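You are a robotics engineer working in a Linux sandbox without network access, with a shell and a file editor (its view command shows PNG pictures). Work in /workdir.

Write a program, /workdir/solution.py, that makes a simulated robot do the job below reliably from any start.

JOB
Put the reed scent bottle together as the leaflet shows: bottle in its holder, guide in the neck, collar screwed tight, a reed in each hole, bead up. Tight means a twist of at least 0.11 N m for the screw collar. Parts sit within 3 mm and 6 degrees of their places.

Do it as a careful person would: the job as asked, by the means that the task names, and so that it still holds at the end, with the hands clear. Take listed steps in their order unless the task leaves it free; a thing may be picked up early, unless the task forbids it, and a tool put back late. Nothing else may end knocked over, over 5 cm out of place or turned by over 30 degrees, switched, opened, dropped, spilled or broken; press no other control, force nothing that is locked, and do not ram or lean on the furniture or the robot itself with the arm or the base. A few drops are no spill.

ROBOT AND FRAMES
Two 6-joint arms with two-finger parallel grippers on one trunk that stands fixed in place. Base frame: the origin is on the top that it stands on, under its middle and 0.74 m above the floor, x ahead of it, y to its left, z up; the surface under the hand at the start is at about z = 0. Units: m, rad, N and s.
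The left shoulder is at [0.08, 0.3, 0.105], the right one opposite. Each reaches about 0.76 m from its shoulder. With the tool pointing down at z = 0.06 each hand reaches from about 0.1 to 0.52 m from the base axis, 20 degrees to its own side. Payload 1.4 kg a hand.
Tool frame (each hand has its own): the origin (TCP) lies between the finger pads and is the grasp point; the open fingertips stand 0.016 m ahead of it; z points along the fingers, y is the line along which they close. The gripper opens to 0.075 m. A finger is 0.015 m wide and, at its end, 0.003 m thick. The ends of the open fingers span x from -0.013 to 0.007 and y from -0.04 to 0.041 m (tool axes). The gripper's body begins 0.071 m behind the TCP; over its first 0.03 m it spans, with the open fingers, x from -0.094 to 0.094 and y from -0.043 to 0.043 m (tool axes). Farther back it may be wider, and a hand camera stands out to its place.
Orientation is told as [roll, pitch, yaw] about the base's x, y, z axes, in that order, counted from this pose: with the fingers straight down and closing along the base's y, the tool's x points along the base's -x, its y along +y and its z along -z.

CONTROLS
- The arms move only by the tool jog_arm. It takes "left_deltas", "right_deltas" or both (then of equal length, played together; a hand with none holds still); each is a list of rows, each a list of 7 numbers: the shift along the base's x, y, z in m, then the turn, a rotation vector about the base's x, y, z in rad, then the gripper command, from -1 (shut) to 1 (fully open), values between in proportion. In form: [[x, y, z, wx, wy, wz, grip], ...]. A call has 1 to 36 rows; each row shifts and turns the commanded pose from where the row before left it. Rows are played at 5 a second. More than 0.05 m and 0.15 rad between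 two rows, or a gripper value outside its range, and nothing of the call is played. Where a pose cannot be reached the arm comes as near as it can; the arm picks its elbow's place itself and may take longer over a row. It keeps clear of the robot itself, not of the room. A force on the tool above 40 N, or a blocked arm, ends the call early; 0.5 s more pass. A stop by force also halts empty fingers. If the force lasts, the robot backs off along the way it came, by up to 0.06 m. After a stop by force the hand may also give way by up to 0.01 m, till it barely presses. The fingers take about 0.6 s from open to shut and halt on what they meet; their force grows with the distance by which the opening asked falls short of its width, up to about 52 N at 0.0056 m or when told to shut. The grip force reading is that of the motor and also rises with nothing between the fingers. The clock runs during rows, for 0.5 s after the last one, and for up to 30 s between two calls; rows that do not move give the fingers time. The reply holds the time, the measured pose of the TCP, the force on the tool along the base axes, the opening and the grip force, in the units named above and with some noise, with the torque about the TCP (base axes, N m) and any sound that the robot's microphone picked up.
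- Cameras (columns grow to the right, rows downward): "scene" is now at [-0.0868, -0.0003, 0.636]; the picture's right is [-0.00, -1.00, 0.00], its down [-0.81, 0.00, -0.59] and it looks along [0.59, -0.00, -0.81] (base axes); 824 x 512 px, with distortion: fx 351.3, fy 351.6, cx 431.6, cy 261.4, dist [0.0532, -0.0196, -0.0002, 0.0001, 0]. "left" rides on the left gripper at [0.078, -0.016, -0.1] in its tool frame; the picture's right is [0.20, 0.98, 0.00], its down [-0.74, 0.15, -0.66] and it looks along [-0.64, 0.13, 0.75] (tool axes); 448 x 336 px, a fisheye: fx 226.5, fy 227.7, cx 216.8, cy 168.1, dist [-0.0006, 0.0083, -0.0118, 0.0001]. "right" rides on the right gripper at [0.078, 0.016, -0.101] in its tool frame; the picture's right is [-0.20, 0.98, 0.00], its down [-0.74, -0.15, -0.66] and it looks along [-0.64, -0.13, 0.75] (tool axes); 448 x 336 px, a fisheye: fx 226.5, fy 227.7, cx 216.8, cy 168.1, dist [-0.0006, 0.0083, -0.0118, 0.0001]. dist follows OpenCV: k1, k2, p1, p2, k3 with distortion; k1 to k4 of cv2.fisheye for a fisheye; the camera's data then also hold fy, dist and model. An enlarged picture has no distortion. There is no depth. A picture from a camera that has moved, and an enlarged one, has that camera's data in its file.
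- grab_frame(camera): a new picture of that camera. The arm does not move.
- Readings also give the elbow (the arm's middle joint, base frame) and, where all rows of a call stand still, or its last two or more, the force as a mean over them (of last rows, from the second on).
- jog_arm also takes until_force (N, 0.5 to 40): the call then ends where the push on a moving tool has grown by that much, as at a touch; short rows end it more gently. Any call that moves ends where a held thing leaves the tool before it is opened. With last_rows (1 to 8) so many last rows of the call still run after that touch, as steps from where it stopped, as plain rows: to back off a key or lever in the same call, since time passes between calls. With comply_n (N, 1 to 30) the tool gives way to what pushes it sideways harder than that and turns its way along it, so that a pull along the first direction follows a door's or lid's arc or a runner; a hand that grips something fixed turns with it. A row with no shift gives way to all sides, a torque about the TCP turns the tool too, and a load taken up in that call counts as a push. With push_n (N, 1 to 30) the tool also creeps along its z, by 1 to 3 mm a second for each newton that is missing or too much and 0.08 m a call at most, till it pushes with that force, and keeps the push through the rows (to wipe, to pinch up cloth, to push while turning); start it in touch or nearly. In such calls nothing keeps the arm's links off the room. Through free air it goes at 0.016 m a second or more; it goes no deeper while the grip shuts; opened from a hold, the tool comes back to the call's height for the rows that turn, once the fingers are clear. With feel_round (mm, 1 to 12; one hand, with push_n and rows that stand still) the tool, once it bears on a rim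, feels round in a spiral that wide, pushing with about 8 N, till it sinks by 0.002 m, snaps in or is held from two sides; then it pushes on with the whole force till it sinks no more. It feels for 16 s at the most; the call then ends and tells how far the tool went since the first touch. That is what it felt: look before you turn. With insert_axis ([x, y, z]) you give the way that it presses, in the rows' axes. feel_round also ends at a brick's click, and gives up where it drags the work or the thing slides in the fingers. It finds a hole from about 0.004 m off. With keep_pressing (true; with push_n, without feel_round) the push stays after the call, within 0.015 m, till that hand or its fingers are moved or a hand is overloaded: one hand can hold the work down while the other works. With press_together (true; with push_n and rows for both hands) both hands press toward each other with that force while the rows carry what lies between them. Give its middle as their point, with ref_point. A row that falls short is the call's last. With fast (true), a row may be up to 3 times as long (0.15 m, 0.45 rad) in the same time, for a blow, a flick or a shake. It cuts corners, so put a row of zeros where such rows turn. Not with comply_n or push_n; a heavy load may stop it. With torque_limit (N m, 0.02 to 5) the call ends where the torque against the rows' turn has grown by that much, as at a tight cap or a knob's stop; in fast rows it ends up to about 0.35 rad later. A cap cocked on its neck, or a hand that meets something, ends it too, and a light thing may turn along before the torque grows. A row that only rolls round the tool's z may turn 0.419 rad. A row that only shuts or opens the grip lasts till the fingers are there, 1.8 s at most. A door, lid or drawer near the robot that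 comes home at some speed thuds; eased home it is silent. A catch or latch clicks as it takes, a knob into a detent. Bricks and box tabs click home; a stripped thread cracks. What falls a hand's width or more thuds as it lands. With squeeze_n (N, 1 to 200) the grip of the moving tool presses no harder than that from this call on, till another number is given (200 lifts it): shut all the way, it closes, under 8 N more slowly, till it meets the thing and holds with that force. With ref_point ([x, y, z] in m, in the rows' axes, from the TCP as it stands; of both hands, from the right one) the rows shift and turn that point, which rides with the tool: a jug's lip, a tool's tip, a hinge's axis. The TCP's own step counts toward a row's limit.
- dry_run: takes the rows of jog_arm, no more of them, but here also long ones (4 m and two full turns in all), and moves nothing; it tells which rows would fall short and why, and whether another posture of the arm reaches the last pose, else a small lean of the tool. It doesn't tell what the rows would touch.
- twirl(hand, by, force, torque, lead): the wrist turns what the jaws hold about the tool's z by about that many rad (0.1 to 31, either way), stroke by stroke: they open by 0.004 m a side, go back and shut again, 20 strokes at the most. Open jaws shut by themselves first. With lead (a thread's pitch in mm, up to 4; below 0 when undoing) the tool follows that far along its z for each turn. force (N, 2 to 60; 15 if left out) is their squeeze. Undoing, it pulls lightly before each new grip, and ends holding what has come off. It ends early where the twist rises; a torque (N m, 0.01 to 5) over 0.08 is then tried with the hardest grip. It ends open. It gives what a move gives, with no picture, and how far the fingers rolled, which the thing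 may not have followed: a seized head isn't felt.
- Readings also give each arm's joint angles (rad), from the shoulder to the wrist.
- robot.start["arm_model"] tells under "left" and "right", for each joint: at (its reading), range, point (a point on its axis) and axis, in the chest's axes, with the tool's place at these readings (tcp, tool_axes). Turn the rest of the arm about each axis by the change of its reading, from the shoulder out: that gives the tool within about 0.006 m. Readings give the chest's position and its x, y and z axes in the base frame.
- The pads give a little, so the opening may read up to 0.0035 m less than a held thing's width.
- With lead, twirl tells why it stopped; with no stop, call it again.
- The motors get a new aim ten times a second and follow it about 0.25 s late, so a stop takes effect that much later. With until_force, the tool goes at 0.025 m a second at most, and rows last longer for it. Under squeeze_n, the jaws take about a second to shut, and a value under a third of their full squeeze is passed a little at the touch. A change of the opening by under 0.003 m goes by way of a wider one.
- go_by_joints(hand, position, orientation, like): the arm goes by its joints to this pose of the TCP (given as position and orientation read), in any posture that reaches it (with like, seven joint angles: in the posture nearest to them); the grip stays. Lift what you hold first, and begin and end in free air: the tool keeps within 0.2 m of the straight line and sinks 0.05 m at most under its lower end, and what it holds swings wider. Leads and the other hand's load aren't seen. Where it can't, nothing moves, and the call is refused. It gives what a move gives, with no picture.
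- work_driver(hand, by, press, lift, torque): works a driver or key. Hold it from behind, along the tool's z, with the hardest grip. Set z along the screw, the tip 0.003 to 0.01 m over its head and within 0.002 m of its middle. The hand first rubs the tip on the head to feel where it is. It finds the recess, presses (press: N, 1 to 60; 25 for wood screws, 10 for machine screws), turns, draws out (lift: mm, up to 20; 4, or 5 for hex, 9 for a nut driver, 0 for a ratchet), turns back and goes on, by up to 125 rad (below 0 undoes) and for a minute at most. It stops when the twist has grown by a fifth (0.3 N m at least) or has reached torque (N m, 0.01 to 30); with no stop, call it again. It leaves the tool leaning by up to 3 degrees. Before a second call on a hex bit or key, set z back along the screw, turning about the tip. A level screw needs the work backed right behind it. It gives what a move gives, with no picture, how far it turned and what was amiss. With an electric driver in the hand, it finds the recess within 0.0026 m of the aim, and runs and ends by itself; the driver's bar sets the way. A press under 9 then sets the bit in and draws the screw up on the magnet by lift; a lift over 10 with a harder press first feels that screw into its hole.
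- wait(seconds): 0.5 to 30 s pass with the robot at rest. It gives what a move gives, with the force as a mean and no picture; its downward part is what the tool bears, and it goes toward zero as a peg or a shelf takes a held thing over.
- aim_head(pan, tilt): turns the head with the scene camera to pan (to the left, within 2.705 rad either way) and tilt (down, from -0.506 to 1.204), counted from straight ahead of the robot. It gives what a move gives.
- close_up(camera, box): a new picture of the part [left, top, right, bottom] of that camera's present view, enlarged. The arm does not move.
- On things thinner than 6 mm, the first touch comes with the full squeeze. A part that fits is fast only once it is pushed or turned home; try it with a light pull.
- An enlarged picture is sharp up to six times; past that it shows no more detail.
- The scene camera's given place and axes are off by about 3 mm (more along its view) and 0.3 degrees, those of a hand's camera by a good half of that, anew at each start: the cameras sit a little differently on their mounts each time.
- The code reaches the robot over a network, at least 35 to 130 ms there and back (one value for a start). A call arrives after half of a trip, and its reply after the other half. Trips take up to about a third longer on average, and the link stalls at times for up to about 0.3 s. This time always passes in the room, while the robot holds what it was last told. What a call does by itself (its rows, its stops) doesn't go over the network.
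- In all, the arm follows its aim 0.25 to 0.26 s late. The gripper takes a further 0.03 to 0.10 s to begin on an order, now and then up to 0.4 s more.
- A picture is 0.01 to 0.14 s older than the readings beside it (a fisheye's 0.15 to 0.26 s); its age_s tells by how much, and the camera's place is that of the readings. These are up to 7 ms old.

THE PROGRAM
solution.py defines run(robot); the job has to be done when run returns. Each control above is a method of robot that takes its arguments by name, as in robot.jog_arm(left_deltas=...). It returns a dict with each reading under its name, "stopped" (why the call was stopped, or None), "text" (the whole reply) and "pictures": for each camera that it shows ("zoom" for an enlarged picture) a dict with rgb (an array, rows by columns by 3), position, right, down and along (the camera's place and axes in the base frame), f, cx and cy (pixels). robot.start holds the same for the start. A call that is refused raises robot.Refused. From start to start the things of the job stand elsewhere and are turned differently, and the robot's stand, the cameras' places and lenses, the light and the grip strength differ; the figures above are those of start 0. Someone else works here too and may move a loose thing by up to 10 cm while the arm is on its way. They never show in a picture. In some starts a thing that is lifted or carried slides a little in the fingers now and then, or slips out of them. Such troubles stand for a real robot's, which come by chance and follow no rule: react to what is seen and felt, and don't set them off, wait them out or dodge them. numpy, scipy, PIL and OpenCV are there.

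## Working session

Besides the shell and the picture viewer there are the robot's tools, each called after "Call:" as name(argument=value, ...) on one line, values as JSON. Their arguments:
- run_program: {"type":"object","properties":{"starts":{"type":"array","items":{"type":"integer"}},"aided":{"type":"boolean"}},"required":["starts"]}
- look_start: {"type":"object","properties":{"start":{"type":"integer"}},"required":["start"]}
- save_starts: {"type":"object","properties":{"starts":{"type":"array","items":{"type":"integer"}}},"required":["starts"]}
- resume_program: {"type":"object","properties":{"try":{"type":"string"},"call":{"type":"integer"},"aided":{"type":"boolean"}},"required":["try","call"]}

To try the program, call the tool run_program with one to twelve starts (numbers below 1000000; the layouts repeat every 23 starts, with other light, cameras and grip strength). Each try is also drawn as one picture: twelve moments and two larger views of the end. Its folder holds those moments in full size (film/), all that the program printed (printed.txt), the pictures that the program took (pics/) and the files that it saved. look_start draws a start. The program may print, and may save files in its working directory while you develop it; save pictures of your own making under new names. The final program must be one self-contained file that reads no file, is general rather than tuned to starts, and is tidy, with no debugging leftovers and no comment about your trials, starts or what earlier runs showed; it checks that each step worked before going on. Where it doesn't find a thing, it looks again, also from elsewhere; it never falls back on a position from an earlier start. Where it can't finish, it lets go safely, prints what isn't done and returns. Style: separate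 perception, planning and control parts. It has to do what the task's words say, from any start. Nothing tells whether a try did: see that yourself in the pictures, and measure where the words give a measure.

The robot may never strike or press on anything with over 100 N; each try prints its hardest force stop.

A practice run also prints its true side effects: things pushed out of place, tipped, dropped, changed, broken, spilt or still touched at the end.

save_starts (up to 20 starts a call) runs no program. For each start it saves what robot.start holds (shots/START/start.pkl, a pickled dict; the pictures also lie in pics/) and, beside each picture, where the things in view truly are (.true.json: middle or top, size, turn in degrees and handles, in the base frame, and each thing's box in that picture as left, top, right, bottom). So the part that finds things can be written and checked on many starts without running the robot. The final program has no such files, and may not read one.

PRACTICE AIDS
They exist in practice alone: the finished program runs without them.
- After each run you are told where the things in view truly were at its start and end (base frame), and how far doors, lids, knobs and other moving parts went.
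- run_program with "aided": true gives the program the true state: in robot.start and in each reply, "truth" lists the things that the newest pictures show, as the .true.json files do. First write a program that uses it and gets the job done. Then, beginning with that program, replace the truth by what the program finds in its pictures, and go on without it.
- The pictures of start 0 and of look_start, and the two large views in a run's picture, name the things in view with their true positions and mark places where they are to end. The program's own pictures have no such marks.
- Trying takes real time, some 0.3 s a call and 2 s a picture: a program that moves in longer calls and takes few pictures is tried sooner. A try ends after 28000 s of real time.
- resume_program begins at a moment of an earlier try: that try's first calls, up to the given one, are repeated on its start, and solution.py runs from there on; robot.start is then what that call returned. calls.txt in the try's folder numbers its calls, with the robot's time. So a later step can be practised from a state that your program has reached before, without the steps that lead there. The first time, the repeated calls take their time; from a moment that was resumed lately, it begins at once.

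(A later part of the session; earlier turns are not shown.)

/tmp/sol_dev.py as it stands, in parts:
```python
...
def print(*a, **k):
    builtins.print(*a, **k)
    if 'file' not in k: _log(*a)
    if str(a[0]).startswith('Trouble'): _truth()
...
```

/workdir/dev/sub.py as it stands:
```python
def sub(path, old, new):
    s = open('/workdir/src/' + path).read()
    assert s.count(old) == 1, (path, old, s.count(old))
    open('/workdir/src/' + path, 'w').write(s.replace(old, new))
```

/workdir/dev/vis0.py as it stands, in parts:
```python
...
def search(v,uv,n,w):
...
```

```bash
cd /workdir; wc -l src/*; grep -n "0.0022" src/*.py; ls runs | tail -5
```

```text
   351 src/a_geometry.py
   649 src/b_perception.py
   271 src/b_watch.py
   318 src/c_planning.py
   343 src/c_plans.py
   239 src/d_control.py
   455 src/e_job.py
  2626 total
src/a_geometry.py:264:    'reed', (Prism(0.0022, 0, 0.1456), Prism(0.003, 0.1456, 0.1485), Prism(0.0054, 0.1485, 0.158),
src/e_job.py:202:            if miss < 0.0022:
src/e_job.py:268:        if self.observer.height_in_place(GUIDE, THE_GUIDE.seat) > 0.0022:
src/e_job.py:333:                if np.hypot(*miss[:2]) > 0.0022:
037_start161
037_start162
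037_start163
037_start166
037_start187
```

```bash
cd /workdir; cat src/e_job.py
```

```text
# =============================================================================
# The job
# =============================================================================

TRIES = 5
FIRM, TIGHT = 0.2, 0.3      # N m as read, with the wrist's friction in it


def is_tight(twists):
    """Whether the twists read so far show the collar to be tight: a high one, or a run of firm ones."""
    return max(twists, default=0) > TIGHT or sum(twist > FIRM for twist in twists) >= 6


class Job:
    """The steps of the leaflet, each checked, and tried again after a trouble."""

    def __init__(self, robot):
        self.troubles = Trouble, robot.Refused
        self.hands = left, right = Hand(robot, 'left'), Hand(robot, 'right')
        left.other, right.other = right, left
        self.world = World()
        self.observer = Observer(robot, self.hands, self.world)
        self.planner = Planner(self.hands, self.world)
        self.calibrated = set()
        self.turn_left, self.tightened = THREAD_TURN, False
        self.lookout, self.lookout_flaws = None, 0.0    # the hand that stands watching the guide
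        self.doubts = []

    # ---- Getting about ------------------------------------------------------

    def travel(self, hand, joints):
        """Goes to a posture; a watching arm that is in the way is parked first."""
        if joints is None:
            raise Trouble(f'the {hand.side} arm cannot reach that far')
        if self.lookout is hand.other and self.planner.space(hand, load=hand.load).gap_to_other_arm(joints) < 0.04:
            self.park(hand.other)
        try:
            way = self.planner.way(hand, joints)
        except Trouble:
            if self.lookout is not hand.other:
                raise
            self.park(hand.other)
            way = self.planner.way(hand, joints)
        hand.follow(way, 0.11 if hand.load else 0.16, rest=3)

    def park(self, hand):
        if self.lookout is hand:
            self.lookout = None
        if not hand.is_parked:
            self.travel(hand, hand.parked)
        hand.regain_aim()

    def calibrate(self, hand, shape=HOLDER):
        """Learns an arm's errors from two looks at the holder or the rack, unless that is done."""
        if (hand, shape) in self.calibrated:
            return
        hand.open_to(WIDEST)
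        for joints in self.planner.two_looks(hand, self.world[shape]):
            self.travel(hand, joints)
            self.observer.look_at_fixture(hand, shape)
        self.calibrated.add((hand, shape))

    # ---- Finding things -----------------------------------------------------

    def look_around(self, is_seen):
        """Tries to see something in a wide view, if need be with the head turned and an arm moved away."""
        if is_seen(self.observer.overview()):
            return True
        for hand in self.hands[::-1]:
            try:
                if is_seen(self.observer.overview(0.6 * hand.model.sign, 1.1)):
                    return True
                with suppress(Trouble):
                    self.travel(hand, hand.mirrored(LEANING))
                if is_seen(self.observer.overview(0.5 * hand.model.sign, 1.0)):
                    return True
            finally:
                self.observer.overview()
                self.park(hand)
        return False

    def survey(self, *shapes):
        missing = list(shapes)

        def all_seen(wide):
            for shape in list(missing):
                if self.observer.find(shape, wide, missing):
                    missing.remove(shape)
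            return not missing

        if not self.look_around(all_seen):
            raise Trouble(f'the {missing[0].name} is not to be seen')

    def survey_reeds(self):
        self.world.reeds = []
        self.look_around(lambda wide: self.observer.find_reeds())

    def follow_holder(self):
        if not self.observer.holder_is_near():
            self.survey(HOLDER)

    def make_room(self):
        """Takes the arms out of the head's view, as far aside as the room allows."""
        for hand in self.hands:
            hand.rise()
        self.observer.look_at_room()
        for hand in self.hands:
            hand.parked = self.planner.plan_parking(hand)
            self.park(hand)

    def first_survey(self):
        self.observer.look_at_room()
        self.survey(HOLDER)
        self.observer.level_head()
        self.survey(RACK, BOTTLE, GUIDE, COLLAR)
        self.survey_reeds()

    # ---- Bottle, guide and collar ---------------------------------------------

    def take_hold(self, hand, thing):
        """Shuts the fingers on a thing that lies between them."""
        part = PART_OF[thing.shape]
        hand.grip(part.squeeze)
        if abs(hand.opening + 0.001 - part.width) > 0.003:
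            raise Trouble(f'the fingers did not close on the {part.shape.name} as they should')
        hand.load = between_pads(thing.moved(inv(hand.tool)))

    def pick(self, hand, part, tilt, yaw):
        def grasp():
            return held_frame(self.world[part.shape], yaw) @ part.grip(tilt)

        hand.open_to(part.opening)
        self.travel(hand, hand.model.joints_for(hand.model.raised(grasp(), part.depth + 0.034, part.depth + 0.015)))
        for lift in (min(part.depth + 0.004, 0.02), 0):
            self.observer.look_at_part(hand, part.shape, is_first_look=lift > 0)
            hand.glide(lifted(grasp(), lift))
        hand.line_up(grasp(), np.zeros(3), [0.0012, 0.0012, 0.0007, 0.025, 0.025, 0.03])
        self.take_hold(hand, self.world[part.shape])
        del self.world.things[part.shape]
        as_taken = hand.load
        hand.glide(shifted(hand.tool, 0.045 * Z))
        self.observer.measure_load(hand, hand.close_up(hand.held.hull, 0.008), afresh=True)
        if np.linalg.norm(hand.load.middle - as_taken.middle) > 0.012:
            self.lay_down(hand)
            raise Trouble(f'the {part.shape.name} has slid in the fingers')

    def let_go(self, hand, thing):
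        """Opens the fingers and rises from the held thing, which is left as given."""
        part, hand.load = PART_OF[thing.shape], None
        if part is A_REED:
            self.world.reeds.append(thing)
        else:
            self.world.note(thing)
        hand.open_to(part.width + 0.016)
        hand.glide(hand.model.raised(hand.tool, part.depth + 0.014))

    def lay_down(self, hand):
        """Lowers the held thing straight onto the table and lets go."""
        for height, speed in ((0.008, 0.06), (-0.005, 0.025)):
            lowest = min(hand.held.hull[:, 2].min(), hand.fingertip[2] - 0.008)
            hand.glide(shifted(hand.tool, (height - lowest) * Z), speed, touching=height < 0)
        self.let_go(hand, hand.held)

    def set_down(self, hand, stop, yaw):
        """Leaves the held thing at a place on the table."""
        self.travel(hand, hand.model.joints_for(shifted(held_frame(stop, yaw) @ grip_of(hand.load), 0.035 * Z)))
        self.lay_down(hand)

    def put(self, hand, part, yaw):
        """Lowers the held part into its place and lets go."""
        holder = self.world[HOLDER]

        def tool_at(lift):
            place = apply(holder.pose, (part.seat + lift) * Z)
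            held_yaw = hand.load.moved(tool_holding(hand.load, place, yaw)).yaw
            return tool_holding(hand.load, place, yaw + (wrap(holder.yaw - held_yaw, np.pi / 2) if part is THE_BOTTLE else 0))

        self.travel(hand, hand.model.joints_for(tool_at(part.clear + 0.018)))
        holder = self.observer.look_at_holder(hand)
        hover = max(0.005, 0.4 * part.rim)
        hand.glide(tool_at(part.rim + hover))
        tolerance = [0.0006, 0.0006, 0.0016, 0.015, 0.015, 0.015 if part is THE_BOTTLE else 0.2]
        for _ in range(6):
            holder = self.observer.look_at_holder(hand)
            if not hand.line_up(tool_at(part.rim), hand.load.position, tolerance, hover):
                break
        hand.dip(hand.load.position, holder.position[2] + part.seat + part.rim - 0.005, tries=2)
        hand.glide(tool_at(-0.003), 0.025, touching=True)
        holder = self.observer.look_at_holder(hand, load_shows=part is not THE_BOTTLE)
        miss = apply(inv(holder.pose), hand.held.position) - part.seat * Z
        dbg('seen at', miss * 1000)
        if np.linalg.norm(miss) > part.rim / 2:
            raise Trouble(f'the {part.shape.name} did not go home')
        self.let_go(hand, hand.held.moved(self.world[HOLDER].pose @ inv(holder.pose)))

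    def fit_part(self, part):
        """Puts the bottle, the guide or the collar in its place."""
        for _ in range(5):
            miss = np.inf if self.world.is_on_table(part.shape) else self.observer.height_in_place(part.shape, part.seat)
            if miss < 0.0022:
                self.world.assembled.append(part.shape)
                return
            if miss == np.inf:
                self.survey(part.shape)
            plan = self.planner.plan_transfer(part)
            dbg(part.shape.name, plan.hand.side, plan.tilt, plan.take_yaw, plan.put_yaw, plan.stop and plan.stop.middle * 1000)
            self.calibrate(plan.hand)
            self.pick(plan.hand, part, plan.tilt, plan.take_yaw)
            if plan.stop is None:
                self.put(plan.hand, part, plan.put_yaw)
            else:
                self.set_down(plan.hand, plan.stop, plan.put_yaw)
            self.park(plan.hand)
        raise Trouble(f'the {part.shape.name} does not sit in its place')

    # ---- Screwing the collar tight ----------------------------------------------

    def find_collar(self, hand):
        """The collar's place for the hand; its height also checks how far it is still to be turned."""
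        place = self.observer.look_at_collar(hand)
        by_height = THREAD_TURN * (1 + (self.world[COLLAR].position[2] - THE_COLLAR.seat) / THREAD_DEPTH)
        dbg('turn left', self.turn_left, 'by height', by_height)
        self.turn_left = np.clip(self.turn_left, by_height - 1.6, by_height + 1.6)
        return place

    def tighten(self):
        """Screws the collar down in long strokes, then in small steps till the twist says that it is tight."""
        hand, tilt, first, last = self.planner.plan_strokes()
        dbg('strokes', hand.side, tilt, first, last)
        grip, yaw = THE_COLLAR.grip(tilt), (first + last) / 2
        self.calibrate(hand)
        hand.open_to(THE_COLLAR.opening)
        self.travel(hand, hand.model.joints_for(hand.model.raised(upright(self.world[COLLAR].position, yaw) @ grip, 0.04)))
        place = self.find_collar(hand)
        hand.glide(upright(place, yaw) @ grip)
        twists = []
        while not is_tight(twists):
            start = min(first, max(last + self.turn_left + 0.8, (first + last) / 2))
            hand.swing(upright(place, yaw) @ grip, place, start - yaw)
            place, yaw = self.find_collar(hand), start
            hand.line_up(upright(place, yaw) @ grip, np.zeros(3), [0.001, 0.001, 0.0013, 0.025, 0.025, 0.03])
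            hand.grip(THE_COLLAR.squeeze)
            while not is_tight(twists) and yaw - last > 0.03:
                if len(twists) > 50:
                    raise Trouble('the collar does not get tight')
                turn = min(max(self.turn_left - 0.15, 0.04), yaw - last)
                sink = THREAD_PITCH * turn / (2 * np.pi) * Z
                hand.swing(upright(place, yaw) @ grip, place, -turn, -sink, touching=True)
                place, yaw = place - sink, yaw - turn
                twists.append(hand.torque[2])
                self.turn_left -= turn
                dbg('  turned %.2f left %.2f twist %.2f' % (turn, self.turn_left, twists[-1]))
            self.world.note(Thing(COLLAR, upright([*self.world[COLLAR].position[:2], place[2]])))
            hand.open_to(THE_COLLAR.opening)
        hand.glide(hand.model.raised(hand.tool, 0.04, 0.03, 0.02))
        self.park(hand)
        self.follow_holder()
        if self.observer.height_in_place(COLLAR, THE_COLLAR.seat - THREAD_DEPTH) > 0.0018:
            raise Trouble('the collar is stiff but not down')
        self.tightened = True

    # ---- Reeds --------------------------------------------------------------

    def prepare_reeds(self):
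        """Measures the guide's holes and the reeds in the rack."""
        if self.observer.height_in_place(GUIDE, THE_GUIDE.seat) > 0.0022:
            raise Trouble('the guide does not show in the neck')
        self.survey(RACK)
        self.survey_reeds()

    def take_reed(self):
        """Takes a reed by its bead and draws it out of the rack. Gives the hand that holds it."""
        hand, reed, tilt, yaw = self.planner.plan_reed(self.observer.head.lens.eye)
        if self.lookout is not hand.other:
            self.lookout = None
            self.park(hand.other)
        dbg('reed', hand.side, tilt, yaw, reed.position * 1000)
        self.calibrate(hand)
        self.calibrate(hand, RACK)
        hand.open_to(A_REED.opening)

        def grasp():
            return held_frame(reed, yaw) @ A_REED.grip(tilt)

        self.travel(hand, hand.model.joints_for(shifted(grasp(), 0.04 * Z)))
        self.observer.look_at_reed(hand, reed)
        hand.glide(shifted(grasp(), 0.018 * Z))
        hand.glide(grasp(), 0.04)
        hand.line_up(grasp(), np.zeros(3), [0.0015, 0.0015, 0.0012, 0.025, 0.025, 0.04])
        self.take_hold(hand, reed)
        self.world.reeds.remove(reed)
        taken_at = hand.tool
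        for step in self.planner.way_out(reed):
            hand.draw(step @ taken_at)
            dbg('  drawn', twist_between(hand.tool, step @ taken_at, hand.tool[:3, 3]) * 1000)
        return hand

    def bring_reed(self, hand):
        """Takes the held reed to beside the guide and the other hand to where it can watch. Gives the plan."""
        watcher = hand.other
        tolerated = self.lookout_flaws + 1 if self.lookout is watcher else -np.inf
        plan = self.planner.plan_insertion(hand, self.observer.head.lens.eye, tolerated)
        dbg('  hole', plan.hole, 'yaw %.2f' % plan.yaw, 'flaws %.2f' % plan.flaws, (plan.stage - self.world.guide_top) * 1000)
        lookout = watcher.joints if plan.lookout is None else plan.lookout
        self.travel(hand, hand.model.joints_for(tool_holding(hand.load, plan.stage, plan.yaw)))
        if plan.lookout is not None or self.lookout is not watcher:
            watcher.open_to(WIDEST)
            self.travel(watcher, lookout)
            self.observer.begin_watch(watcher)
            self.lookout, self.lookout_flaws = watcher, plan.flaws
        return plan

    def enter_hole(self, hand, plan, earlier):
        """Brings the held reed's tip over its hole and a little way into it."""
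        def tool_at(height):
            return tool_holding(hand.load, [*self.world.hole(plan.hole)[:2], height], plan.yaw)

        top = self.world.guide_top[2]
        hand.glide(tool_holding(hand.load, plan.stage, plan.yaw))
        for _ in range(3):
            hand.glide(tool_at(top + 0.011), 0.04)
            for _ in range(8):
                self.observer.measure_reed_over(hand, earlier)
                if not hand.line_up(tool_at(top), hand.load.position, [0.0008, 0.0008, 0.002, 0.02, 0.02, 0.2], 0.008, 4):
                    break
            for tries in (1, 2):
                hand.dip(hand.load.position, top - 0.009, tries)
                self.observer.measure_reed_over(hand, earlier)
                miss = apply(inv(hand.held.pose), self.world.hole(plan.hole))
                dbg('  in hole', miss * 1000, 'lean %.3f' % lean_of(hand.held.pose))
                if np.hypot(*miss[:2]) > 0.0022:
                    break
                if miss[2] > 0.005:
                    return
            dbg('Trouble: missed once')
            hand.glide(shifted(hand.tool, (top + 0.011 - hand.held.position[2]) * Z), 0.04, touching=True)
        raise Trouble('the reed missed its hole')

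    def lower_reed(self, hand, plan):
        """Lowers a reed that has entered its hole as far as the other beads leave room for the fingers."""
        height = A_REED.seat + max(REED_LENGTH + 0.003 - (hand.fingertip - hand.held.position)[2], 0)
        tool = tool_holding(hand.load, [*self.world.hole(plan.hole)[:2], height], plan.yaw)
        self.world.placed[plan.hole], hand.load = self.world.reed_in(plan.hole), None
        hand.glide(tool, 0.04, touching=True)

    def settle_reed(self, hand, number, earlier):
        """Checks that a reed has gone down its hole, and taps it where its bead may have caught on the others."""
        for taps in range(3):
            seen, is_proud = self.observer.look_at_hole(hand.other, number, earlier)
            if seen is not None:
                self.world.placed[number] = seen
            if number not in self.world.placed:
                raise Trouble('the reed has fallen beside its hole')
            if not is_proud and (seen is not None or taps):
                return
            dbg('Trouble: proud', seen is not None)
            hand.open_to(0.004)
            top, fingertip = apply(self.world.placed[number].pose, REED_LENGTH * Z), apply(inv(hand.tool), hand.fingertip)
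            hand.glide(shifted(hand.tool, top + 0.03 * Z - hand.fingertip))
            hand.dip(fingertip, top[2] + 0.002)
            hand.glide(shifted(hand.tool, 0.04 * Z))
        self.doubts.append('one reed was not seen to go all the way down')

    def place_reed(self):
        hand = next((hand for hand in self.hands if hand.load), None) or self.take_reed()
        plan = self.bring_reed(hand)
        earlier = self.observer.measure_reed_beside(hand)
        try:
            self.enter_hole(hand, plan, earlier)
            self.lower_reed(hand, plan)
        except Trouble as trouble:
            if hand.load:
                raise
            print(f'Trouble: {trouble}.')
        hand.open_to(A_REED.opening)
        hand.glide(shifted(hand.tool, 0.04 * Z))
        hand.regain_aim()
        self.settle_reed(hand, plan.hole, earlier)

    # ---- Troubles -----------------------------------------------------------

    def worker_first(self):
        return sorted(self.hands, key=lambda hand: hand is self.lookout)

    def withdraw(self, hand, keep_reed=True):
        """Takes a hand up from its work and parks it, having left on the table what it holds."""
        if hand.load is None and hand.command == -1:
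            hand.open_to(hand.opening + 0.016)
        if not hand.is_parked:
            with suppress(Trouble):
                hand.glide(self.planner.plan_rise(hand), touching=True)
            hand.regain_aim()
        if hand.load and not (keep_reed and hand.load.shape is REED):
            self.set_down(hand, *self.planner.plan_rest(hand))
        self.park(hand)

    def recover(self):
        """Clears the view and finds again whatever may have been moved."""
        for hand in self.worker_first():
            self.withdraw(hand)
        self.follow_holder()
        self.survey(RACK, *(part.shape for part in PARTS if part.shape not in self.world.assembled
                            and self.observer.height_in_place(part.shape, part.seat) == np.inf))
        self.survey_reeds()

    def persist(self, step, *arguments):
        for count in range(TRIES):
            self.planner.whim = 1.5 * max(count - 1, 0)
            try:
                if count:
                    self.recover()
                return step(*arguments)
            except self.troubles as trouble:
                print(f'Trouble: {trouble}.')
        raise Trouble(f'{TRIES} tries in a row went wrong')

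    def assemble(self):
        self.make_room()
        self.persist(self.first_survey)
        for part in PARTS:
            self.persist(self.fit_part, part)
        self.persist(self.tighten)
        self.persist(self.prepare_reeds)
        while len(self.world.placed) < REED_COUNT:
            self.persist(self.place_reed)

    def clear_hands(self):
        """Leaves on the table whatever is still held, and parks both arms."""
        for hand in self.worker_first() * 2:
            with suppress(*self.troubles):
                self.withdraw(hand, keep_reed=False)

    def report(self):
        undone = [f'the {part.shape.name} is not in place' for part in PARTS if part.shape not in self.world.assembled]
        if not self.tightened:
            undone.append('the collar is not tight')
        if len(self.world.placed) < REED_COUNT:
            undone.append(f'the guide holds only {len(self.world.placed)} of the {REED_COUNT} reeds')
        undone += [f'the {hand.side} hand still holds the {hand.load.shape.name}' for hand in self.hands if hand.load]
        print(f'Not done: {"; ".join(undone)}.' if undone else 'Done: the reed scent bottle is put together.')
        for doubt in self.doubts:
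            print(f'Not sure: {doubt}.')


def run(robot):
    job = Job(robot)
    try:
        job.assemble()
    except job.troubles as trouble:
        print(f'Giving up: {trouble}.')
    finally:
        job.clear_hands()
        job.report()
```

```bash
cd /workdir; python3 - <<'E'
import glob,re,numpy as np
rows=[]
for f in sorted(glob.glob('runs/03[0-7]_*/log.txt')):
    L=open(f).read().splitlines()
    for i,l in enumerate(L):
        if 'in hole' in l:
            m=re.search(r'\[([^\]]*)\]',l)
            v=np.array([float(x) for x in m.group(1).replace(',',' ').split()])
            rows.append((f.split('/')[1],np.hypot(*v[:2]),v[2],l.strip(), L[i+1].strip()[:60] if i+1<len(L) else ''))
print(len(rows))
lat=np.array([r[1] for r in rows]); print(np.percentile(lat,[50,75,90,95,99]))
for r in rows:
    if r[1]>1.6: print(r[0],'%.1f %.1f'%(r[1],r[2]),r[3],'|',r[4])
E
```

```text
Traceback (most recent call last):
  File "<stdin>", line 8, in <module>
ValueError: could not convert string to float: '400s'
```

```bash
cd /workdir; cat src/d_control.py; grep -n "HOLE\|GUIDE" src/a_geometry.py
```

```text
# =============================================================================
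# Control
# =============================================================================

class Hand:
    """One arm with its gripper and its camera.

    Friction holds each joint anywhere within a band round its aim. A moving joint is therefore aimed
    past its goal by half that band, and afterwards at the band's middle, where it stays put while
    other joints move. Every move scatters the joints that take part, so fine moves use few of them.
    """
    FRICTION = np.array([0.006, 0.017, 0.016, 0.022, 0.021, 0.012])
    SCATTER = 0.002
    SHOULDER = np.eye(6)[1]
    ROWS = 36

    def __init__(self, robot, side):
        self.robot, self.side = robot, side
        self.model = ArmModel(1 if side == 'left' else -1)
        self.camera = Camera(robot, side)
        self._read(robot.start)
        self.aim, self.aim_is_known = self.joints, False
        self.bias, self.friction = np.zeros(6), self.FRICTION.copy()
        self.stuck = np.zeros(6)    # how many times in a row each joint has not followed
        self.command = 1.0
        self.load = None            # the held thing, in the tool's frame
        self.other = None           # the other hand
        self.parked = self.mirrored([0, *PARKED[1:]])

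        self.model.mount = self.camera.lens.pose = inv(self.model.read_tool(self.joints)) @ self.camera.lens.pose
        self.model.learn_mount(self.camera.lens, self.opening)

    def _read(self, reply):
        turn = Rotation.from_euler('xyz', reply[f'{self.side}_orientation']).as_matrix() @ DOWN
        self.joints = self.model.read_joints(pose(reply[f'{self.side}_position'], turn))
        self.opening, self.torque = reply[f'{self.side}_grip_width'], reply[f'{self.side}_wrist_torque']
        return reply

    @property
    def tool(self):
        return self.model.tool(self.joints)

    @property
    def held(self):
        return self.load.moved(self.tool)

    @property
    def fingertip(self):
        """The lowest point of the fingers, midway between them."""
        balls = np.array(self.parts()[-4::2])
        lowest = balls[:, (balls[..., 2] - balls[..., 3]).mean(0).argmin()].mean(0)
        return lowest[:3] - lowest[3] * Z

    def parts(self):
        return self.model.parts(self.joints, self.opening)

    def mirrored(self, posture):
        """This arm's form of a posture of the left arm."""
        return np.where(ArmModel.UNLOADED, self.model.sign, 1) * posture

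    @property
    def is_parked(self):
        return np.abs(self.joints - self.parked).max() < 0.1

    def close_up(self, points, margin):
        self.camera.lens.pose = self.model.camera(self.joints)
        self.camera.correction = self.camera.lens.pose @ inv(self.model.read_tool(self.joints) @ self.model.mount)
        return self.camera.close_up(points, margin).hide(self.parts()[-4:])

    def _jog(self, rows, **options):
        """Plays rows. Tells whether the robot held the arm back, as it does to keep clear of itself."""
        for first in range(0, len(rows), self.ROWS):
            chunk = [[*map(float, row), float(self.command)] for row in rows[first:first + self.ROWS]]
            reply = self._read(self.robot.jog_arm(**{f'{self.side}_deltas': chunk}, **options))
            why, is_held_back = reply['stopped'] or '', 'out of reach' in reply['text']
            if why or is_held_back:
                self.lose_aim()
            if self.load and ('left the tool' in why or self.opening < PART_OF[self.load.shape].slimmest):
                lost, self.load = self.load, None
                raise Trouble(f'the {lost.shape.name} has slipped out of the fingers')
            if why:
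                raise Trouble(f'the {self.side} arm {why}')
            if is_held_back:
                dbg('Trouble: held back', [line for line in reply['text'].splitlines() if 'out of reach' in line])
                return True
        return False

    def lose_aim(self):
        """Notes that the robot has set the arm's aim by itself."""
        self.aim, self.aim_is_known = self.joints + self.bias, False

    def regain_aim(self):
        """In free air, sets the arm's aim to where it stands."""
        if self.aim_is_known:
            return
        tool, sign, aim = self.model.read_tool(self.joints), self.model.sign, self.joints
        like = [-sign * aim[0], aim[1], 0, aim[2], aim[3], sign * aim[4] + np.pi / 2, sign * aim[5]]
        try:
            self._read(self.robot.go_by_joints(
                hand=self.side, position=tool[:3, 3].tolist(), like=[float(angle) for angle in like],
                orientation=Rotation.from_matrix(tool[:3, :3] @ DOWN).as_euler('xyz').tolist()))
        except self.robot.Refused:
            return
        self.aim, self.aim_is_known = aim, True

    def _aim_at(self, aims):
        aims = np.clip(aims, LOW + 0.003, HIGH - 0.003)
        tools, rows = self.model.read_tool(np.vstack([self.aim, aims])), []
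        for start, end in zip(tools, tools[1:]):
            twist = twist_between(start, end, start[:3, 3])
            count = 1 + int(max(np.linalg.norm(twist[:3]) / 0.048, np.linalg.norm(twist[3:]) / 0.145))
            rows += [twist / count] * count
        self.aim = aims[-1]
        return self._jog(rows)

    def _drive(self, postures, touching=False, rest=2):
        """Plays one row for each posture. Moves in free air also teach the joints' bias and friction."""
        aims, at, before, bearing = [], self.joints, self.joints, np.zeros(6)
        for posture in postures:
            moves = np.abs(posture - at) > 0.001
            bearing, at = np.where(moves, np.sign(posture - at), bearing), np.where(moves, posture, at)
            aims.append(np.where(bearing, at + self.bias + bearing * (self.friction + 0.002 * self.stuck), self.aim))
        is_held_back = self._aim_at(aims + aims[-1:] * rest + [np.where(bearing, at + self.bias, self.aim)])
        if np.abs(at - self.joints).max() > (0.04 if is_held_back else 0.12 if self.aim_is_known else np.inf):
            self.lose_aim()
            raise Trouble(f'the {self.side} arm fell short of its goal')
        if self.aim_is_known and not touching:
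            stuck = (self.joints - before) * bearing < 0.25 * np.minimum(np.abs(at - before), 0.01)
            miss = np.clip(at - self.joints + 0.002 * bearing * self.stuck, -0.02, 0.02) * np.abs(bearing)
            scatter = np.clip(miss, -0.005, 0.005)
            self.stuck = np.where(bearing, stuck * np.minimum(self.stuck + 1, 2), self.stuck)
            self.bias = np.clip(self.bias + 0.2 * scatter + 0.6 * (miss - scatter), -0.05, 0.05)
            self.friction = np.clip(self.friction + 0.15 * scatter * bearing, 0.4 * self.FRICTION, 1.8 * self.FRICTION)

    def follow(self, way, speed=0.16, touching=False, rest=2):
        """Moves through a list of postures, starting and ending gently."""
        way = np.array([self.joints, *way])
        places = self.model.read_tool(way)[:, :3, 3]
        lengths = np.maximum(np.linalg.norm(np.diff(places, axis=0), axis=1), 0.3 * np.abs(np.diff(way, axis=0)).max(1))
        along = np.r_[0, np.cumsum(lengths + 1e-9)]
        time = np.linspace(0, 1, 3 + int(6 * along[-1] / speed))[1:]
        share = time - 0.7 * np.sin(2 * np.pi * time) / (2 * np.pi) * np.abs(2 * time - 1)
        self._drive(np.array([np.interp(share * along[-1], along, angles) for angles in way.T]).T, touching, rest)

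    def line(self, tool):
        """The postures that take the tool straight to a pose."""
        start = self.tool
        twist = twist_between(start, tool, start[:3, 3])
        count = 1 + int(max(np.linalg.norm(twist[:3]) / 0.012, np.linalg.norm(twist[3:]) / 0.08))
        way = [self.model.joints_for(twisted(start, twist * k / count, start[:3, 3])) for k in range(1, count + 1)]
        if any(posture is None for posture in way):
            raise Trouble(f'the {self.side} arm cannot reach that far')
        return way

    def glide(self, tool, speed=0.06, touching=False):
        self.follow(self.line(tool), speed, touching)

    def draw(self, tool):
        """Glides with a load that may rub, aiming higher where the arm stays low."""
        aim = tool
        for _ in range(3):
            self.glide(aim, 0.05, touching=True)
            shortfall = tool[2, 3] - self.tool[2, 3]
            dbg('  shortfall %.1f' % (shortfall * 1000)) if shortfall > 0.007 else None
            if shortfall < 0.007:
                return
            aim = shifted(aim, shortfall * Z)
        raise Trouble(f'the {self.side} arm does not rise with its load')

    def swing(self, tool, centre, turn, shift=np.zeros(3), touching=False):
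        """Turns the tool from a pose about an upright axis, as a screw turns."""
        count = 1 + int(abs(turn) / 0.1)
        way = [self.model.joints_for(twisted(tool, np.r_[shift, turn * Z] * k / count, centre)) for k in range(1, count + 1)]
        if any(posture is None for posture in way):
            raise Trouble(f'the {self.side} arm cannot turn that far')
        self.follow(way, 0.2 if touching else 0.25, touching)

    def dipped(self, joints, point, height):
        """The posture at which the shoulder alone has brought a point of the tool's frame to a height."""
        for _ in range(3):
            place = apply(self.model.tool(joints), point)
            lever = (place - self.model.base) @ heading(joints[0]) - JOINT_PLACES[1, 0]
            if lever < 0.08:
                raise Trouble(f'the work is too near the {self.side} shoulder')
            joints = joints + (place[2] - height) / lever * self.SHOULDER
        return joints

    def dip(self, point, height, tries=1):
        """Lowers a point of the tool's frame to a height by the shoulder alone, aiming lower where it stays short."""
        aim = height
        for _ in range(tries):
            self.follow([self.dipped(self.joints, point, aim)], 0.025, touching=True)
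            shortfall = apply(self.tool, point)[2] - height
            if shortfall < 0.002:
                break
            aim -= shortfall

    def line_up(self, tool, point, tolerance, hover=0.0, tries=8):
        """Nudges the arm till the tool has a pose, or hovers so that a dip will give it that pose.

        The tolerance is a twist about a point of the tool's frame. Tells whether any nudge was needed.
        """
        height = apply(tool, point)[2]

        def miss_at(joints):
            there = self.model.tool(self.dipped(joints, point, height) if hover else joints)
            miss = twist_between(there, tool, apply(there, point))
            miss[2] = height + hover - apply(self.model.tool(joints), point)[2]
            return miss / tolerance

        def cost(step):
            return np.square(miss - slopes @ step).sum() + np.square(self.SCATTER * slopes[:, step != 0]).sum()

        for count in range(tries):
            miss = miss_at(self.joints)
            if np.abs(miss).max() < (1 + 0.1 * (count - 1) if count else 1.3):
                return count > 0
            slopes = np.array([miss - miss_at(self.joints + step) for step in 1e-4 * np.eye(6)]).T / 1e-4
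            steps = [chosen * np.linalg.lstsq(slopes * chosen, miss, rcond=None)[0]
                     for chosen in map(np.array, itertools.product((1, 0), repeat=6)) if chosen.any()]
            self._drive(np.linspace(self.joints, self.joints + min(steps, key=cost), 3)[1:], rest=1)
        return True

    def rise(self):
        """Goes straight up and back, which needs no knowledge of the table."""
        tool, axis = self.tool, np.cross(heading(self.joints[0]), Z)
        way = [self.model.read_joints(twisted(tool, np.r_[0.04 * k * Z, 0.24 * k * axis], tool[:3, 3])) for k in range(1, 5)]
        self.follow([joints for joints in way if leeway(joints) > 0] + [np.r_[self.joints[0], PARKED[1:]]])
        self.regain_aim()

    def open_to(self, opening):
        self.command = np.clip(2 * opening / WIDEST - 1, -1, 1)
        self._jog([np.zeros(6)])

    def grip(self, force):
        self.command = -1.0
        self._jog([np.zeros(6)] * 2, squeeze_n=force)
236:GUIDE_FLANGE = (0.0095, 0.012)
237:HOLES = np.array([0.01045 * heading(k * 2 * np.pi / REED_COUNT) + 0.022 * Z for k in range(REED_COUNT)])
249:GUIDE = Shape(
250:    'guide', (Prism(0.0126, 0, 0.002), Prism(0.0146, 0.002, GUIDE_FLANGE[0]), Prism(0.0185, *GUIDE_FLANGE),
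251:              Prism(0.0155, GUIDE_FLANGE[1], 0.022)), (None, None, PALE, None),
253:    + tuple(Ring(0.00427, 0.022, DARKER, centre=tuple(hole[:2])) for hole in HOLES)
254:    + tuple(Ring(0.0026, 0.0204, DARKER, 'far', centre=tuple(hole[:2]), sunken=True) for hole in HOLES),
299:THE_GUIDE = Part(GUIDE, 0.031, 0.026, 0.052, 0.014, 0.0115, 20, NECK_TOP - GUIDE_FLANGE[0], 0.008, 0.0095)
302:PARTS = (THE_BOTTLE, THE_GUIDE, THE_COLLAR)
326:        if before is not None and (shape is HOLDER or shape is GUIDE and GUIDE in self.assembled):
336:        return apply(self[GUIDE].pose, GUIDE.height * Z)
339:        return apply(self[GUIDE].pose, HOLES[number])
```

```bash
cd /workdir; python3 - <<'E'
import glob,re,numpy as np
rows=[]
for f in sorted(glob.glob('runs/03[0-7]_*/log.txt')+glob.glob('runs/02[5-9]_*/log.txt')):
    L=open(f).read().splitlines()
    for i,l in enumerate(L):
        if 'in hole' in l:
            m=re.search(r'in hole \[([^\]]*)\]',l)
            if not m: continue
            v=np.array([float(x) for x in m.group(1).replace(',',' ').split()])
            rows.append((f.split('/')[1],np.hypot(*v[:2]),v[2],l.strip(), L[i+1].strip()[:60] if i+1<len(L) else ''))
print(len(rows))
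lat=np.array([r[1] for r in rows]); print(np.percentile(lat,[50,75,90,95,99]))
for r in rows:
    if r[1]>1.6: print(r[0],'%.1f %.1f'%(r[1],r[2]),r[3],'|',r[4])
E
```

```text
435
[0.58309519 0.80311289 1.         1.12467642 2.10152788]
026_start94 2.5 7.6 [251 489s]   in hole [2.4 0.5 7.6] lean 0.050 | [251 489s] Trouble: missed once
027_start108 1.6 0.9 [229 478s]   in hole [-0.4 -1.6  0.9] lean 0.026 | [233 483s]   guide q 0.92 [ -0.5  -0.3  -0.    0.    0.  -13
029_start133 4.7 0.1 [325 656s]   in hole [-4.5 -1.2  0.1] lean 0.002 | [325 656s] Trouble: missed once
037_start163 5.3 1.5 [248 478s]   in hole [4.1 3.3 1.5] lean 0.045 | [248 478s] Trouble: missed once
037_start163 2.4 6.6 [261 494s]   in hole [2.3 0.6 6.6] lean 0.045 | [261 494s] Trouble: missed once
037_start163 2.3 6.5 [273 508s]   in hole [2.3 0.4 6.5] lean 0.046 | [273 508s] Trouble: missed once
```

```bash
cd /workdir/dev; python3 - <<'E'
from sub import sub
sub('e_job.py',"if np.hypot(*miss[:2]) > 0.0022:","if np.hypot(*miss[:2]) > 0.003:")
E
cd /workdir; cp -r src dev/src_038; python3 dev/build.py final; grep -c dbg solution.py; wc -l solution.py; sed -n 1,360p solution.py
```

```text
2608 lines
0
2607 solution.py
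"""Puts a reed scent bottle together: bottle, guide, collar, then five reeds.

The arms' readings are a few millimetres and degrees off, so every part is
measured in pictures against a model of its shape, and each picture of a hand
camera also corrects the model of that arm.

Parts of this file: geometry and shapes, perception, planning, control, the job.
Lengths are in metres and angles in radians; poses are 4 x 4 matrices.
"""
import heapq
import itertools
from contextlib import suppress
from dataclasses import dataclass, field

import cv2
import numpy as np
from scipy.spatial.distance import cdist
from scipy.spatial.transform import Rotation

# =============================================================================
# Geometry and shapes
# =============================================================================

X, Y, Z = np.eye(3)
DOWN = np.diag([-1.0, 1.0, -1.0])


class Trouble(Exception):
    """A step did not work out; the job may try it again."""


def rot(vector):
    return cv2.Rodrigues(np.asarray(vector, float).reshape(3))[0]


def rotvec(rotation):
    return Rotation.from_matrix(rotation).as_rotvec()


def pose(position=(0, 0, 0), rotation=np.eye(3)):
    matrix = np.eye(4)
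    matrix[:3, :3], matrix[:3, 3] = rotation, position
    return matrix


def upright(position, yaw=0.0):
    return pose(position, rot(yaw * Z))


def inv(matrix):
    return pose(-matrix[:3, :3].T @ matrix[:3, 3], matrix[:3, :3].T)


def apply(matrix, points):
    return np.asarray(points) @ matrix[:3, :3].T + matrix[:3, 3]


def shifted(matrix, shift):
    return pose(shift) @ matrix


def lifted(tool, lift):
    """The tool's pose raised in the plane between its fingers."""
    return shifted(tool, lift * unit(Z - tool[2, 1] * tool[:3, 1]))


def twisted(matrix, twist, centre):
    """The pose turned about a point by twist[3:] and shifted by twist[:3]."""
    turn = rot(twist[3:])
    return pose(centre + twist[:3] - turn @ centre, turn) @ matrix


def twist_between(start, end, centre):
    step = end @ inv(start)
    return np.r_[apply(step, centre) - centre, rotvec(step[:3, :3])]


def unit(vectors):
    return vectors / (np.linalg.norm(vectors, axis=-1, keepdims=True) + 1e-12)


def wrap(angle, period=2 * np.pi):
    return (angle + period / 2) % period - period / 2


def heading(angle):
    return np.array([np.cos(angle), np.sin(angle), 0.0])


def azimuth(vector):
    return np.arctan2(vector[1], vector[0])


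def lean_of(matrix):
    return np.arccos(np.clip(matrix[2, 2], -1, 1))


def lies(matrix):
    return lean_of(matrix) > np.pi / 4


def spread(across, up, lean, yaw):
    """Covariance of a twist, from its standard deviations."""
    return np.diag(np.square([across, across, up, lean, lean, yaw]))


def turned_spread(covariance, rotation):
    both = np.kron(np.eye(2), rotation)
    return both @ covariance @ both.T


@dataclass(frozen=True)
class Prism:
    """A rounded rectangle swept along z; a cylinder where it has no straight sides."""
    radius: float
    bottom: float
    top: float
    half_x: float = 0.0
    half_y: float = 0.0

    def distance(self, points):
        x = np.abs(points[..., 0]) - self.half_x
        y = np.abs(points[..., 1]) - self.half_y
        side = np.hypot(np.maximum(x, 0), np.maximum(y, 0)) - self.radius
        ends = np.maximum(self.bottom - points[..., 2], points[..., 2] - self.top)
        return np.hypot(np.maximum(side, 0), np.maximum(ends, 0)) + np.minimum(np.maximum(side, ends), 0)


# How the inside of an edge differs from its outside, as weights on a view's
# channels: brightness, warmth, yellowness and the faint tint of the glass.
BRIGHTER = (1.0, 0, 0, 0)
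DARKER = (-1.0, 0, 0, 0)
WARMER = (0, 2.0, 0, 0)
COOLER = (0, -2.0, 0, 0)
WOODEN = (0, 1.0, 1.0, 0)
PALE = (0.5, 1.0, 0, 0)
TINTED = (0, 0, 0, 2.0)
GLASS_YELLOWNESS = 0.17     # more than the table and the holder have


@dataclass(frozen=True)
class Ring:
    """A level edge; side tells which part of it shows: 'all', 'near' or 'far'."""
    radius: float
    z: float
    contrast: tuple
    side: str = 'all'
    half_x: float = 0.0
    half_y: float = 0.0
    centre: tuple = (0.0, 0.0)
    sunken: bool = False


@dataclass(frozen=True, eq=False)
class Shape:
    """A thing's body, the contrast of each prism's outline and its other edges."""
    name: str
    prisms: tuple
    outlines: tuple
    rings: tuple = ()
    period: float = 0.0         # turn after which it looks the same; 0 for a round thing
    colour: tuple = (0, 0, 0)   # brightness, warmth and yellowness over the table's

    @property
    def height(self):
        return max(prism.top for prism in self.prisms)

    @property
    def reach(self):
        return max(np.hypot(p.half_x, p.half_y) + p.radius for p in self.prisms)

    def distance(self, points):
        return np.min([prism.distance(points) for prism in self.prisms], axis=0)


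@dataclass(eq=False)
class Thing:
    shape: Shape
    pose: np.ndarray = field(repr=False)

    @property
    def position(self):
        return self.pose[:3, 3]

    @property
    def axis(self):
        return self.pose[:3, 2]

    @property
    def middle(self):
        return apply(self.pose, self.shape.height / 2 * Z)

    @property
    def yaw(self):
        return azimuth(self.pose[:3, 0])

    @property
    def hull(self):
        return apply(self.pose, hull_points(self.shape))

    def distance(self, points):
        return self.shape.distance(apply(inv(self.pose), points))

    def moved(self, step):
        return Thing(self.shape, step @ self.pose)

    def turned(self, angle):
        """The thing turned about the upright line through its middle."""
        return Thing(self.shape, twisted(self.pose, np.r_[0, 0, 0, angle * Z], self.middle))


def on_table(shape, place, on_side=False):
    """A thing that stands or lies on the table with its middle over a place."""
    if not on_side:
        return Thing(shape, upright(place))
    half_width = max(prism.half_y + prism.radius for prism in shape.prisms)
    return Thing(shape, pose(place + half_width * Z + shape.height / 2 * Y, rot(np.pi / 2 * X)))


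def hull_points(shape):
    """Points round a shape's surface."""
    ways = np.array([heading(angle) for angle in np.arange(8) * np.pi / 4])
    return np.vstack([np.sign(ways.round(6)) * [p.half_x, p.half_y, 0] + p.radius * ways + z * Z for p in shape.prisms
                      for z in np.linspace(p.bottom, p.top, 2 + int((p.top - p.bottom) / 0.03))])


REED_COUNT = 5
REED_PITCH = 0.034          # between the holes of the rack
REED_LENGTH = 0.161
BEAD_MIDDLE = 0.1533        # above the reed's tip
REED_SAG = 0.06             # in a rack that lies on its side
RACK_FLOOR = 0.008
SOCKET_FLOOR = 0.012
SOCKET_REACH = 0.0256       # from its middle to its walls
BOTTLE_FLOOR = 0.006
GUIDE_FLANGE = (0.0095, 0.012)
HOLES = np.array([0.01045 * heading(k * 2 * np.pi / REED_COUNT) + 0.022 * Z for k in range(REED_COUNT)])
LEAFLET_LEAN = 0.52

HOLDER = Shape(
    'holder', (Prism(0.008, 0.0026, 0.032, 0.052, 0.052),), (PALE,),
    (Ring(0.008, 0.032, BRIGHTER, 'near', 0.052, 0.052),
     Ring(0.003, 0.0302, DARKER, 'all', 0.0226, 0.0226, sunken=True)),
    np.pi / 2, (0.56, 0.31, 0.05))
BOTTLE = Shape(
    'bottle', (Prism(0.005, 0.0006, 0.0678, 0.020, 0.020), Prism(0.004, 0.0678, 0.071, 0.0175, 0.0175),
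               Prism(0.0187, 0.071, 0.085), Prism(0.0177, 0.085, 0.088)), (TINTED, None, TINTED, TINTED),
    (), np.pi / 2, (0.08, 0.29, 0.24))
GUIDE = Shape(
    'guide', (Prism(0.0126, 0, 0.002), Prism(0.0146, 0.002, GUIDE_FLANGE[0]), Prism(0.0185, *GUIDE_FLANGE),
              Prism(0.0155, GUIDE_FLANGE[1], 0.022)), (None, None, PALE, None),
    (Ring(0.0155, 0.022, BRIGHTER),)
    + tuple(Ring(0.00427, 0.022, DARKER, centre=tuple(hole[:2])) for hole in HOLES)
    + tuple(Ring(0.0026, 0.0204, DARKER, 'far', centre=tuple(hole[:2]), sunken=True) for hole in HOLES),
    2 * np.pi / REED_COUNT, (0.55, 0.28, 0.02))
COLLAR = Shape(
    'collar', (Prism(0.02445, 0.001, 0.0174), Prism(0.0229, 0.0174, 0.019)), (WARMER, WARMER),
    (Ring(0.02445, 0.0174, BRIGHTER, 'near'), Ring(0.0162, 0.019, DARKER, 'far'), Ring(0.0162, 0.019, COOLER, 'near')),
    0.0, (-0.25, 0.52, 0.22))
RACK = Shape(
    'rack', (Prism(0.005, 0, 0.044, 0.085, 0.025),), (WOODEN,),
    (Ring(0.005, 0.044, BRIGHTER, 'near', 0.085, 0.025),), np.pi, (0.25, 0.44, 0.30))
REED = Shape(
    'reed', (Prism(0.0022, 0, 0.1456), Prism(0.003, 0.1456, 0.1485), Prism(0.0054, 0.1485, 0.158),
             Prism(0.003, 0.158, REED_LENGTH)), (DARKER, None, WOODEN, WOODEN), (), 0.0, (0.3, 0.44, 0.30))
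LEAFLET = Shape('leaflet', (Prism(0.002, 0, 0.303, 0.0, 0.208),), (WARMER,), (), 2 * np.pi, (0.5, 0.31, 0.07))


@dataclass(frozen=True, eq=False)
class Part:
    """How a part is held, and how it goes into its place."""
    shape: Shape
    width: float        # between the fingers
    slimmest: float     # the opening under which it is not held any more
    opening: float      # of the fingers as they come down round it
    tip_height: float   # of the fingertips over its foot
    reach: float        # from the TCP on to its axis
    squeeze: float
    seat: float         # height of its foot once it is set in place
    rim: float          # how far over its seat the close fit begins
    clear: float        # how far over its seat it is clear of what is there

    @property
    def depth(self):
        """How far the fingertips reach down from its top."""
        return self.shape.height - self.tip_height

    def grip(self, tilt):
        """The tool's pose in the frame of the part."""
        height = self.tip_height + (0.016 - self.reach) * np.cos(tilt) + 0.006 * abs(np.sin(tilt))
        return pose(height * Z, rot(-tilt * Y) @ DOWN) @ pose(-self.reach * Z)


NECK_TOP = SOCKET_FLOOR + BOTTLE.height
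THREAD_PITCH = 0.003
THREAD_TURN = 4 * np.pi     # from the collar's seat till it is tight
THREAD_DEPTH = THREAD_PITCH * THREAD_TURN / (2 * np.pi)
THE_BOTTLE = Part(BOTTLE, 0.050, 0.045, 0.075, 0.040, 0.004, 45, SOCKET_FLOOR, 0.018, 0.020)
THE_GUIDE = Part(GUIDE, 0.031, 0.026, 0.052, 0.014, 0.0115, 20, NECK_TOP - GUIDE_FLANGE[0], 0.008, 0.0095)
THE_COLLAR = Part(COLLAR, 0.049, 0.044, 0.068, 0.005, 0.0115, 25, NECK_TOP - 0.0055, 0.007, 0.018)
A_REED = Part(REED, 0.011, 0.002, 0.028, 0.1455, 0.008, 8, SOCKET_FLOOR + BOTTLE_FLOOR, 0.0955, 0.0955)
PARTS = (THE_BOTTLE, THE_GUIDE, THE_COLLAR)
PART_OF = {part.shape: part for part in (*PARTS, A_REED)}


class World:
    """What is known of the things."""

    def __init__(self):
        self.things = {}        # by shape, where each was last seen
        self.assembled = []     # the shapes that are in place
        self.reeds = []         # those still to be fetched
        self.placed = {}        # the reeds in the guide, by the number of their hole
        self.table_sides = -0.4, 0.4    # in y; a wall may stand beyond them

    def __getitem__(self, shape):
        return self.things[shape]

    def others(self, *left_out):
        things = [*self.things.values(), *self.reeds, *self.placed.values()]
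        return [thing for thing in things if thing not in left_out and thing.shape not in left_out]

    def note(self, seen):
        """Takes in where a thing is seen; what is in the holder or the guide goes along with it."""
        shape, before = seen.shape, self.things.get(seen.shape)
        if before is not None and (shape is HOLDER or shape is GUIDE and GUIDE in self.assembled):
            seen = Thing(shape, upright([*seen.position[:2], before.position[2]],
                                        before.yaw + wrap(seen.yaw - before.yaw, shape.period)))
            step = seen.pose @ inv(before.pose)
            self.things.update({inner: self[inner].moved(step) for inner in self.assembled if shape is HOLDER})
            self.placed = {hole: reed.moved(step) for hole, reed in self.placed.items()}
        self.things[shape] = seen

    @property
    def guide_top(self):
        return apply(self[GUIDE].pose, GUIDE.height * Z)

    def hole(self, number):
        return apply(self[GUIDE].pose, HOLES[number])

    def reed_in(self, number):
        return Thing(REED, upright([*self.hole(number)[:2], A_REED.seat]))

    def is_racked(self, reed):
        return self[RACK].distance(apply(reed.pose, 0.015 * Z)) < 0

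    def is_on_table(self, shape):
        """Whether a part was last seen away from the holder."""
        return shape in self.things and np.hypot(*(self[shape].middle - self[HOLDER].middle)[:2]) > 0.04


# =============================================================================
# Perception
# =============================================================================

class View:
    """A picture with its camera; colours are counted from those of the table."""

    def __init__(self, picture, table=None):
        self.rgb = np.asarray(picture['rgb'])
```

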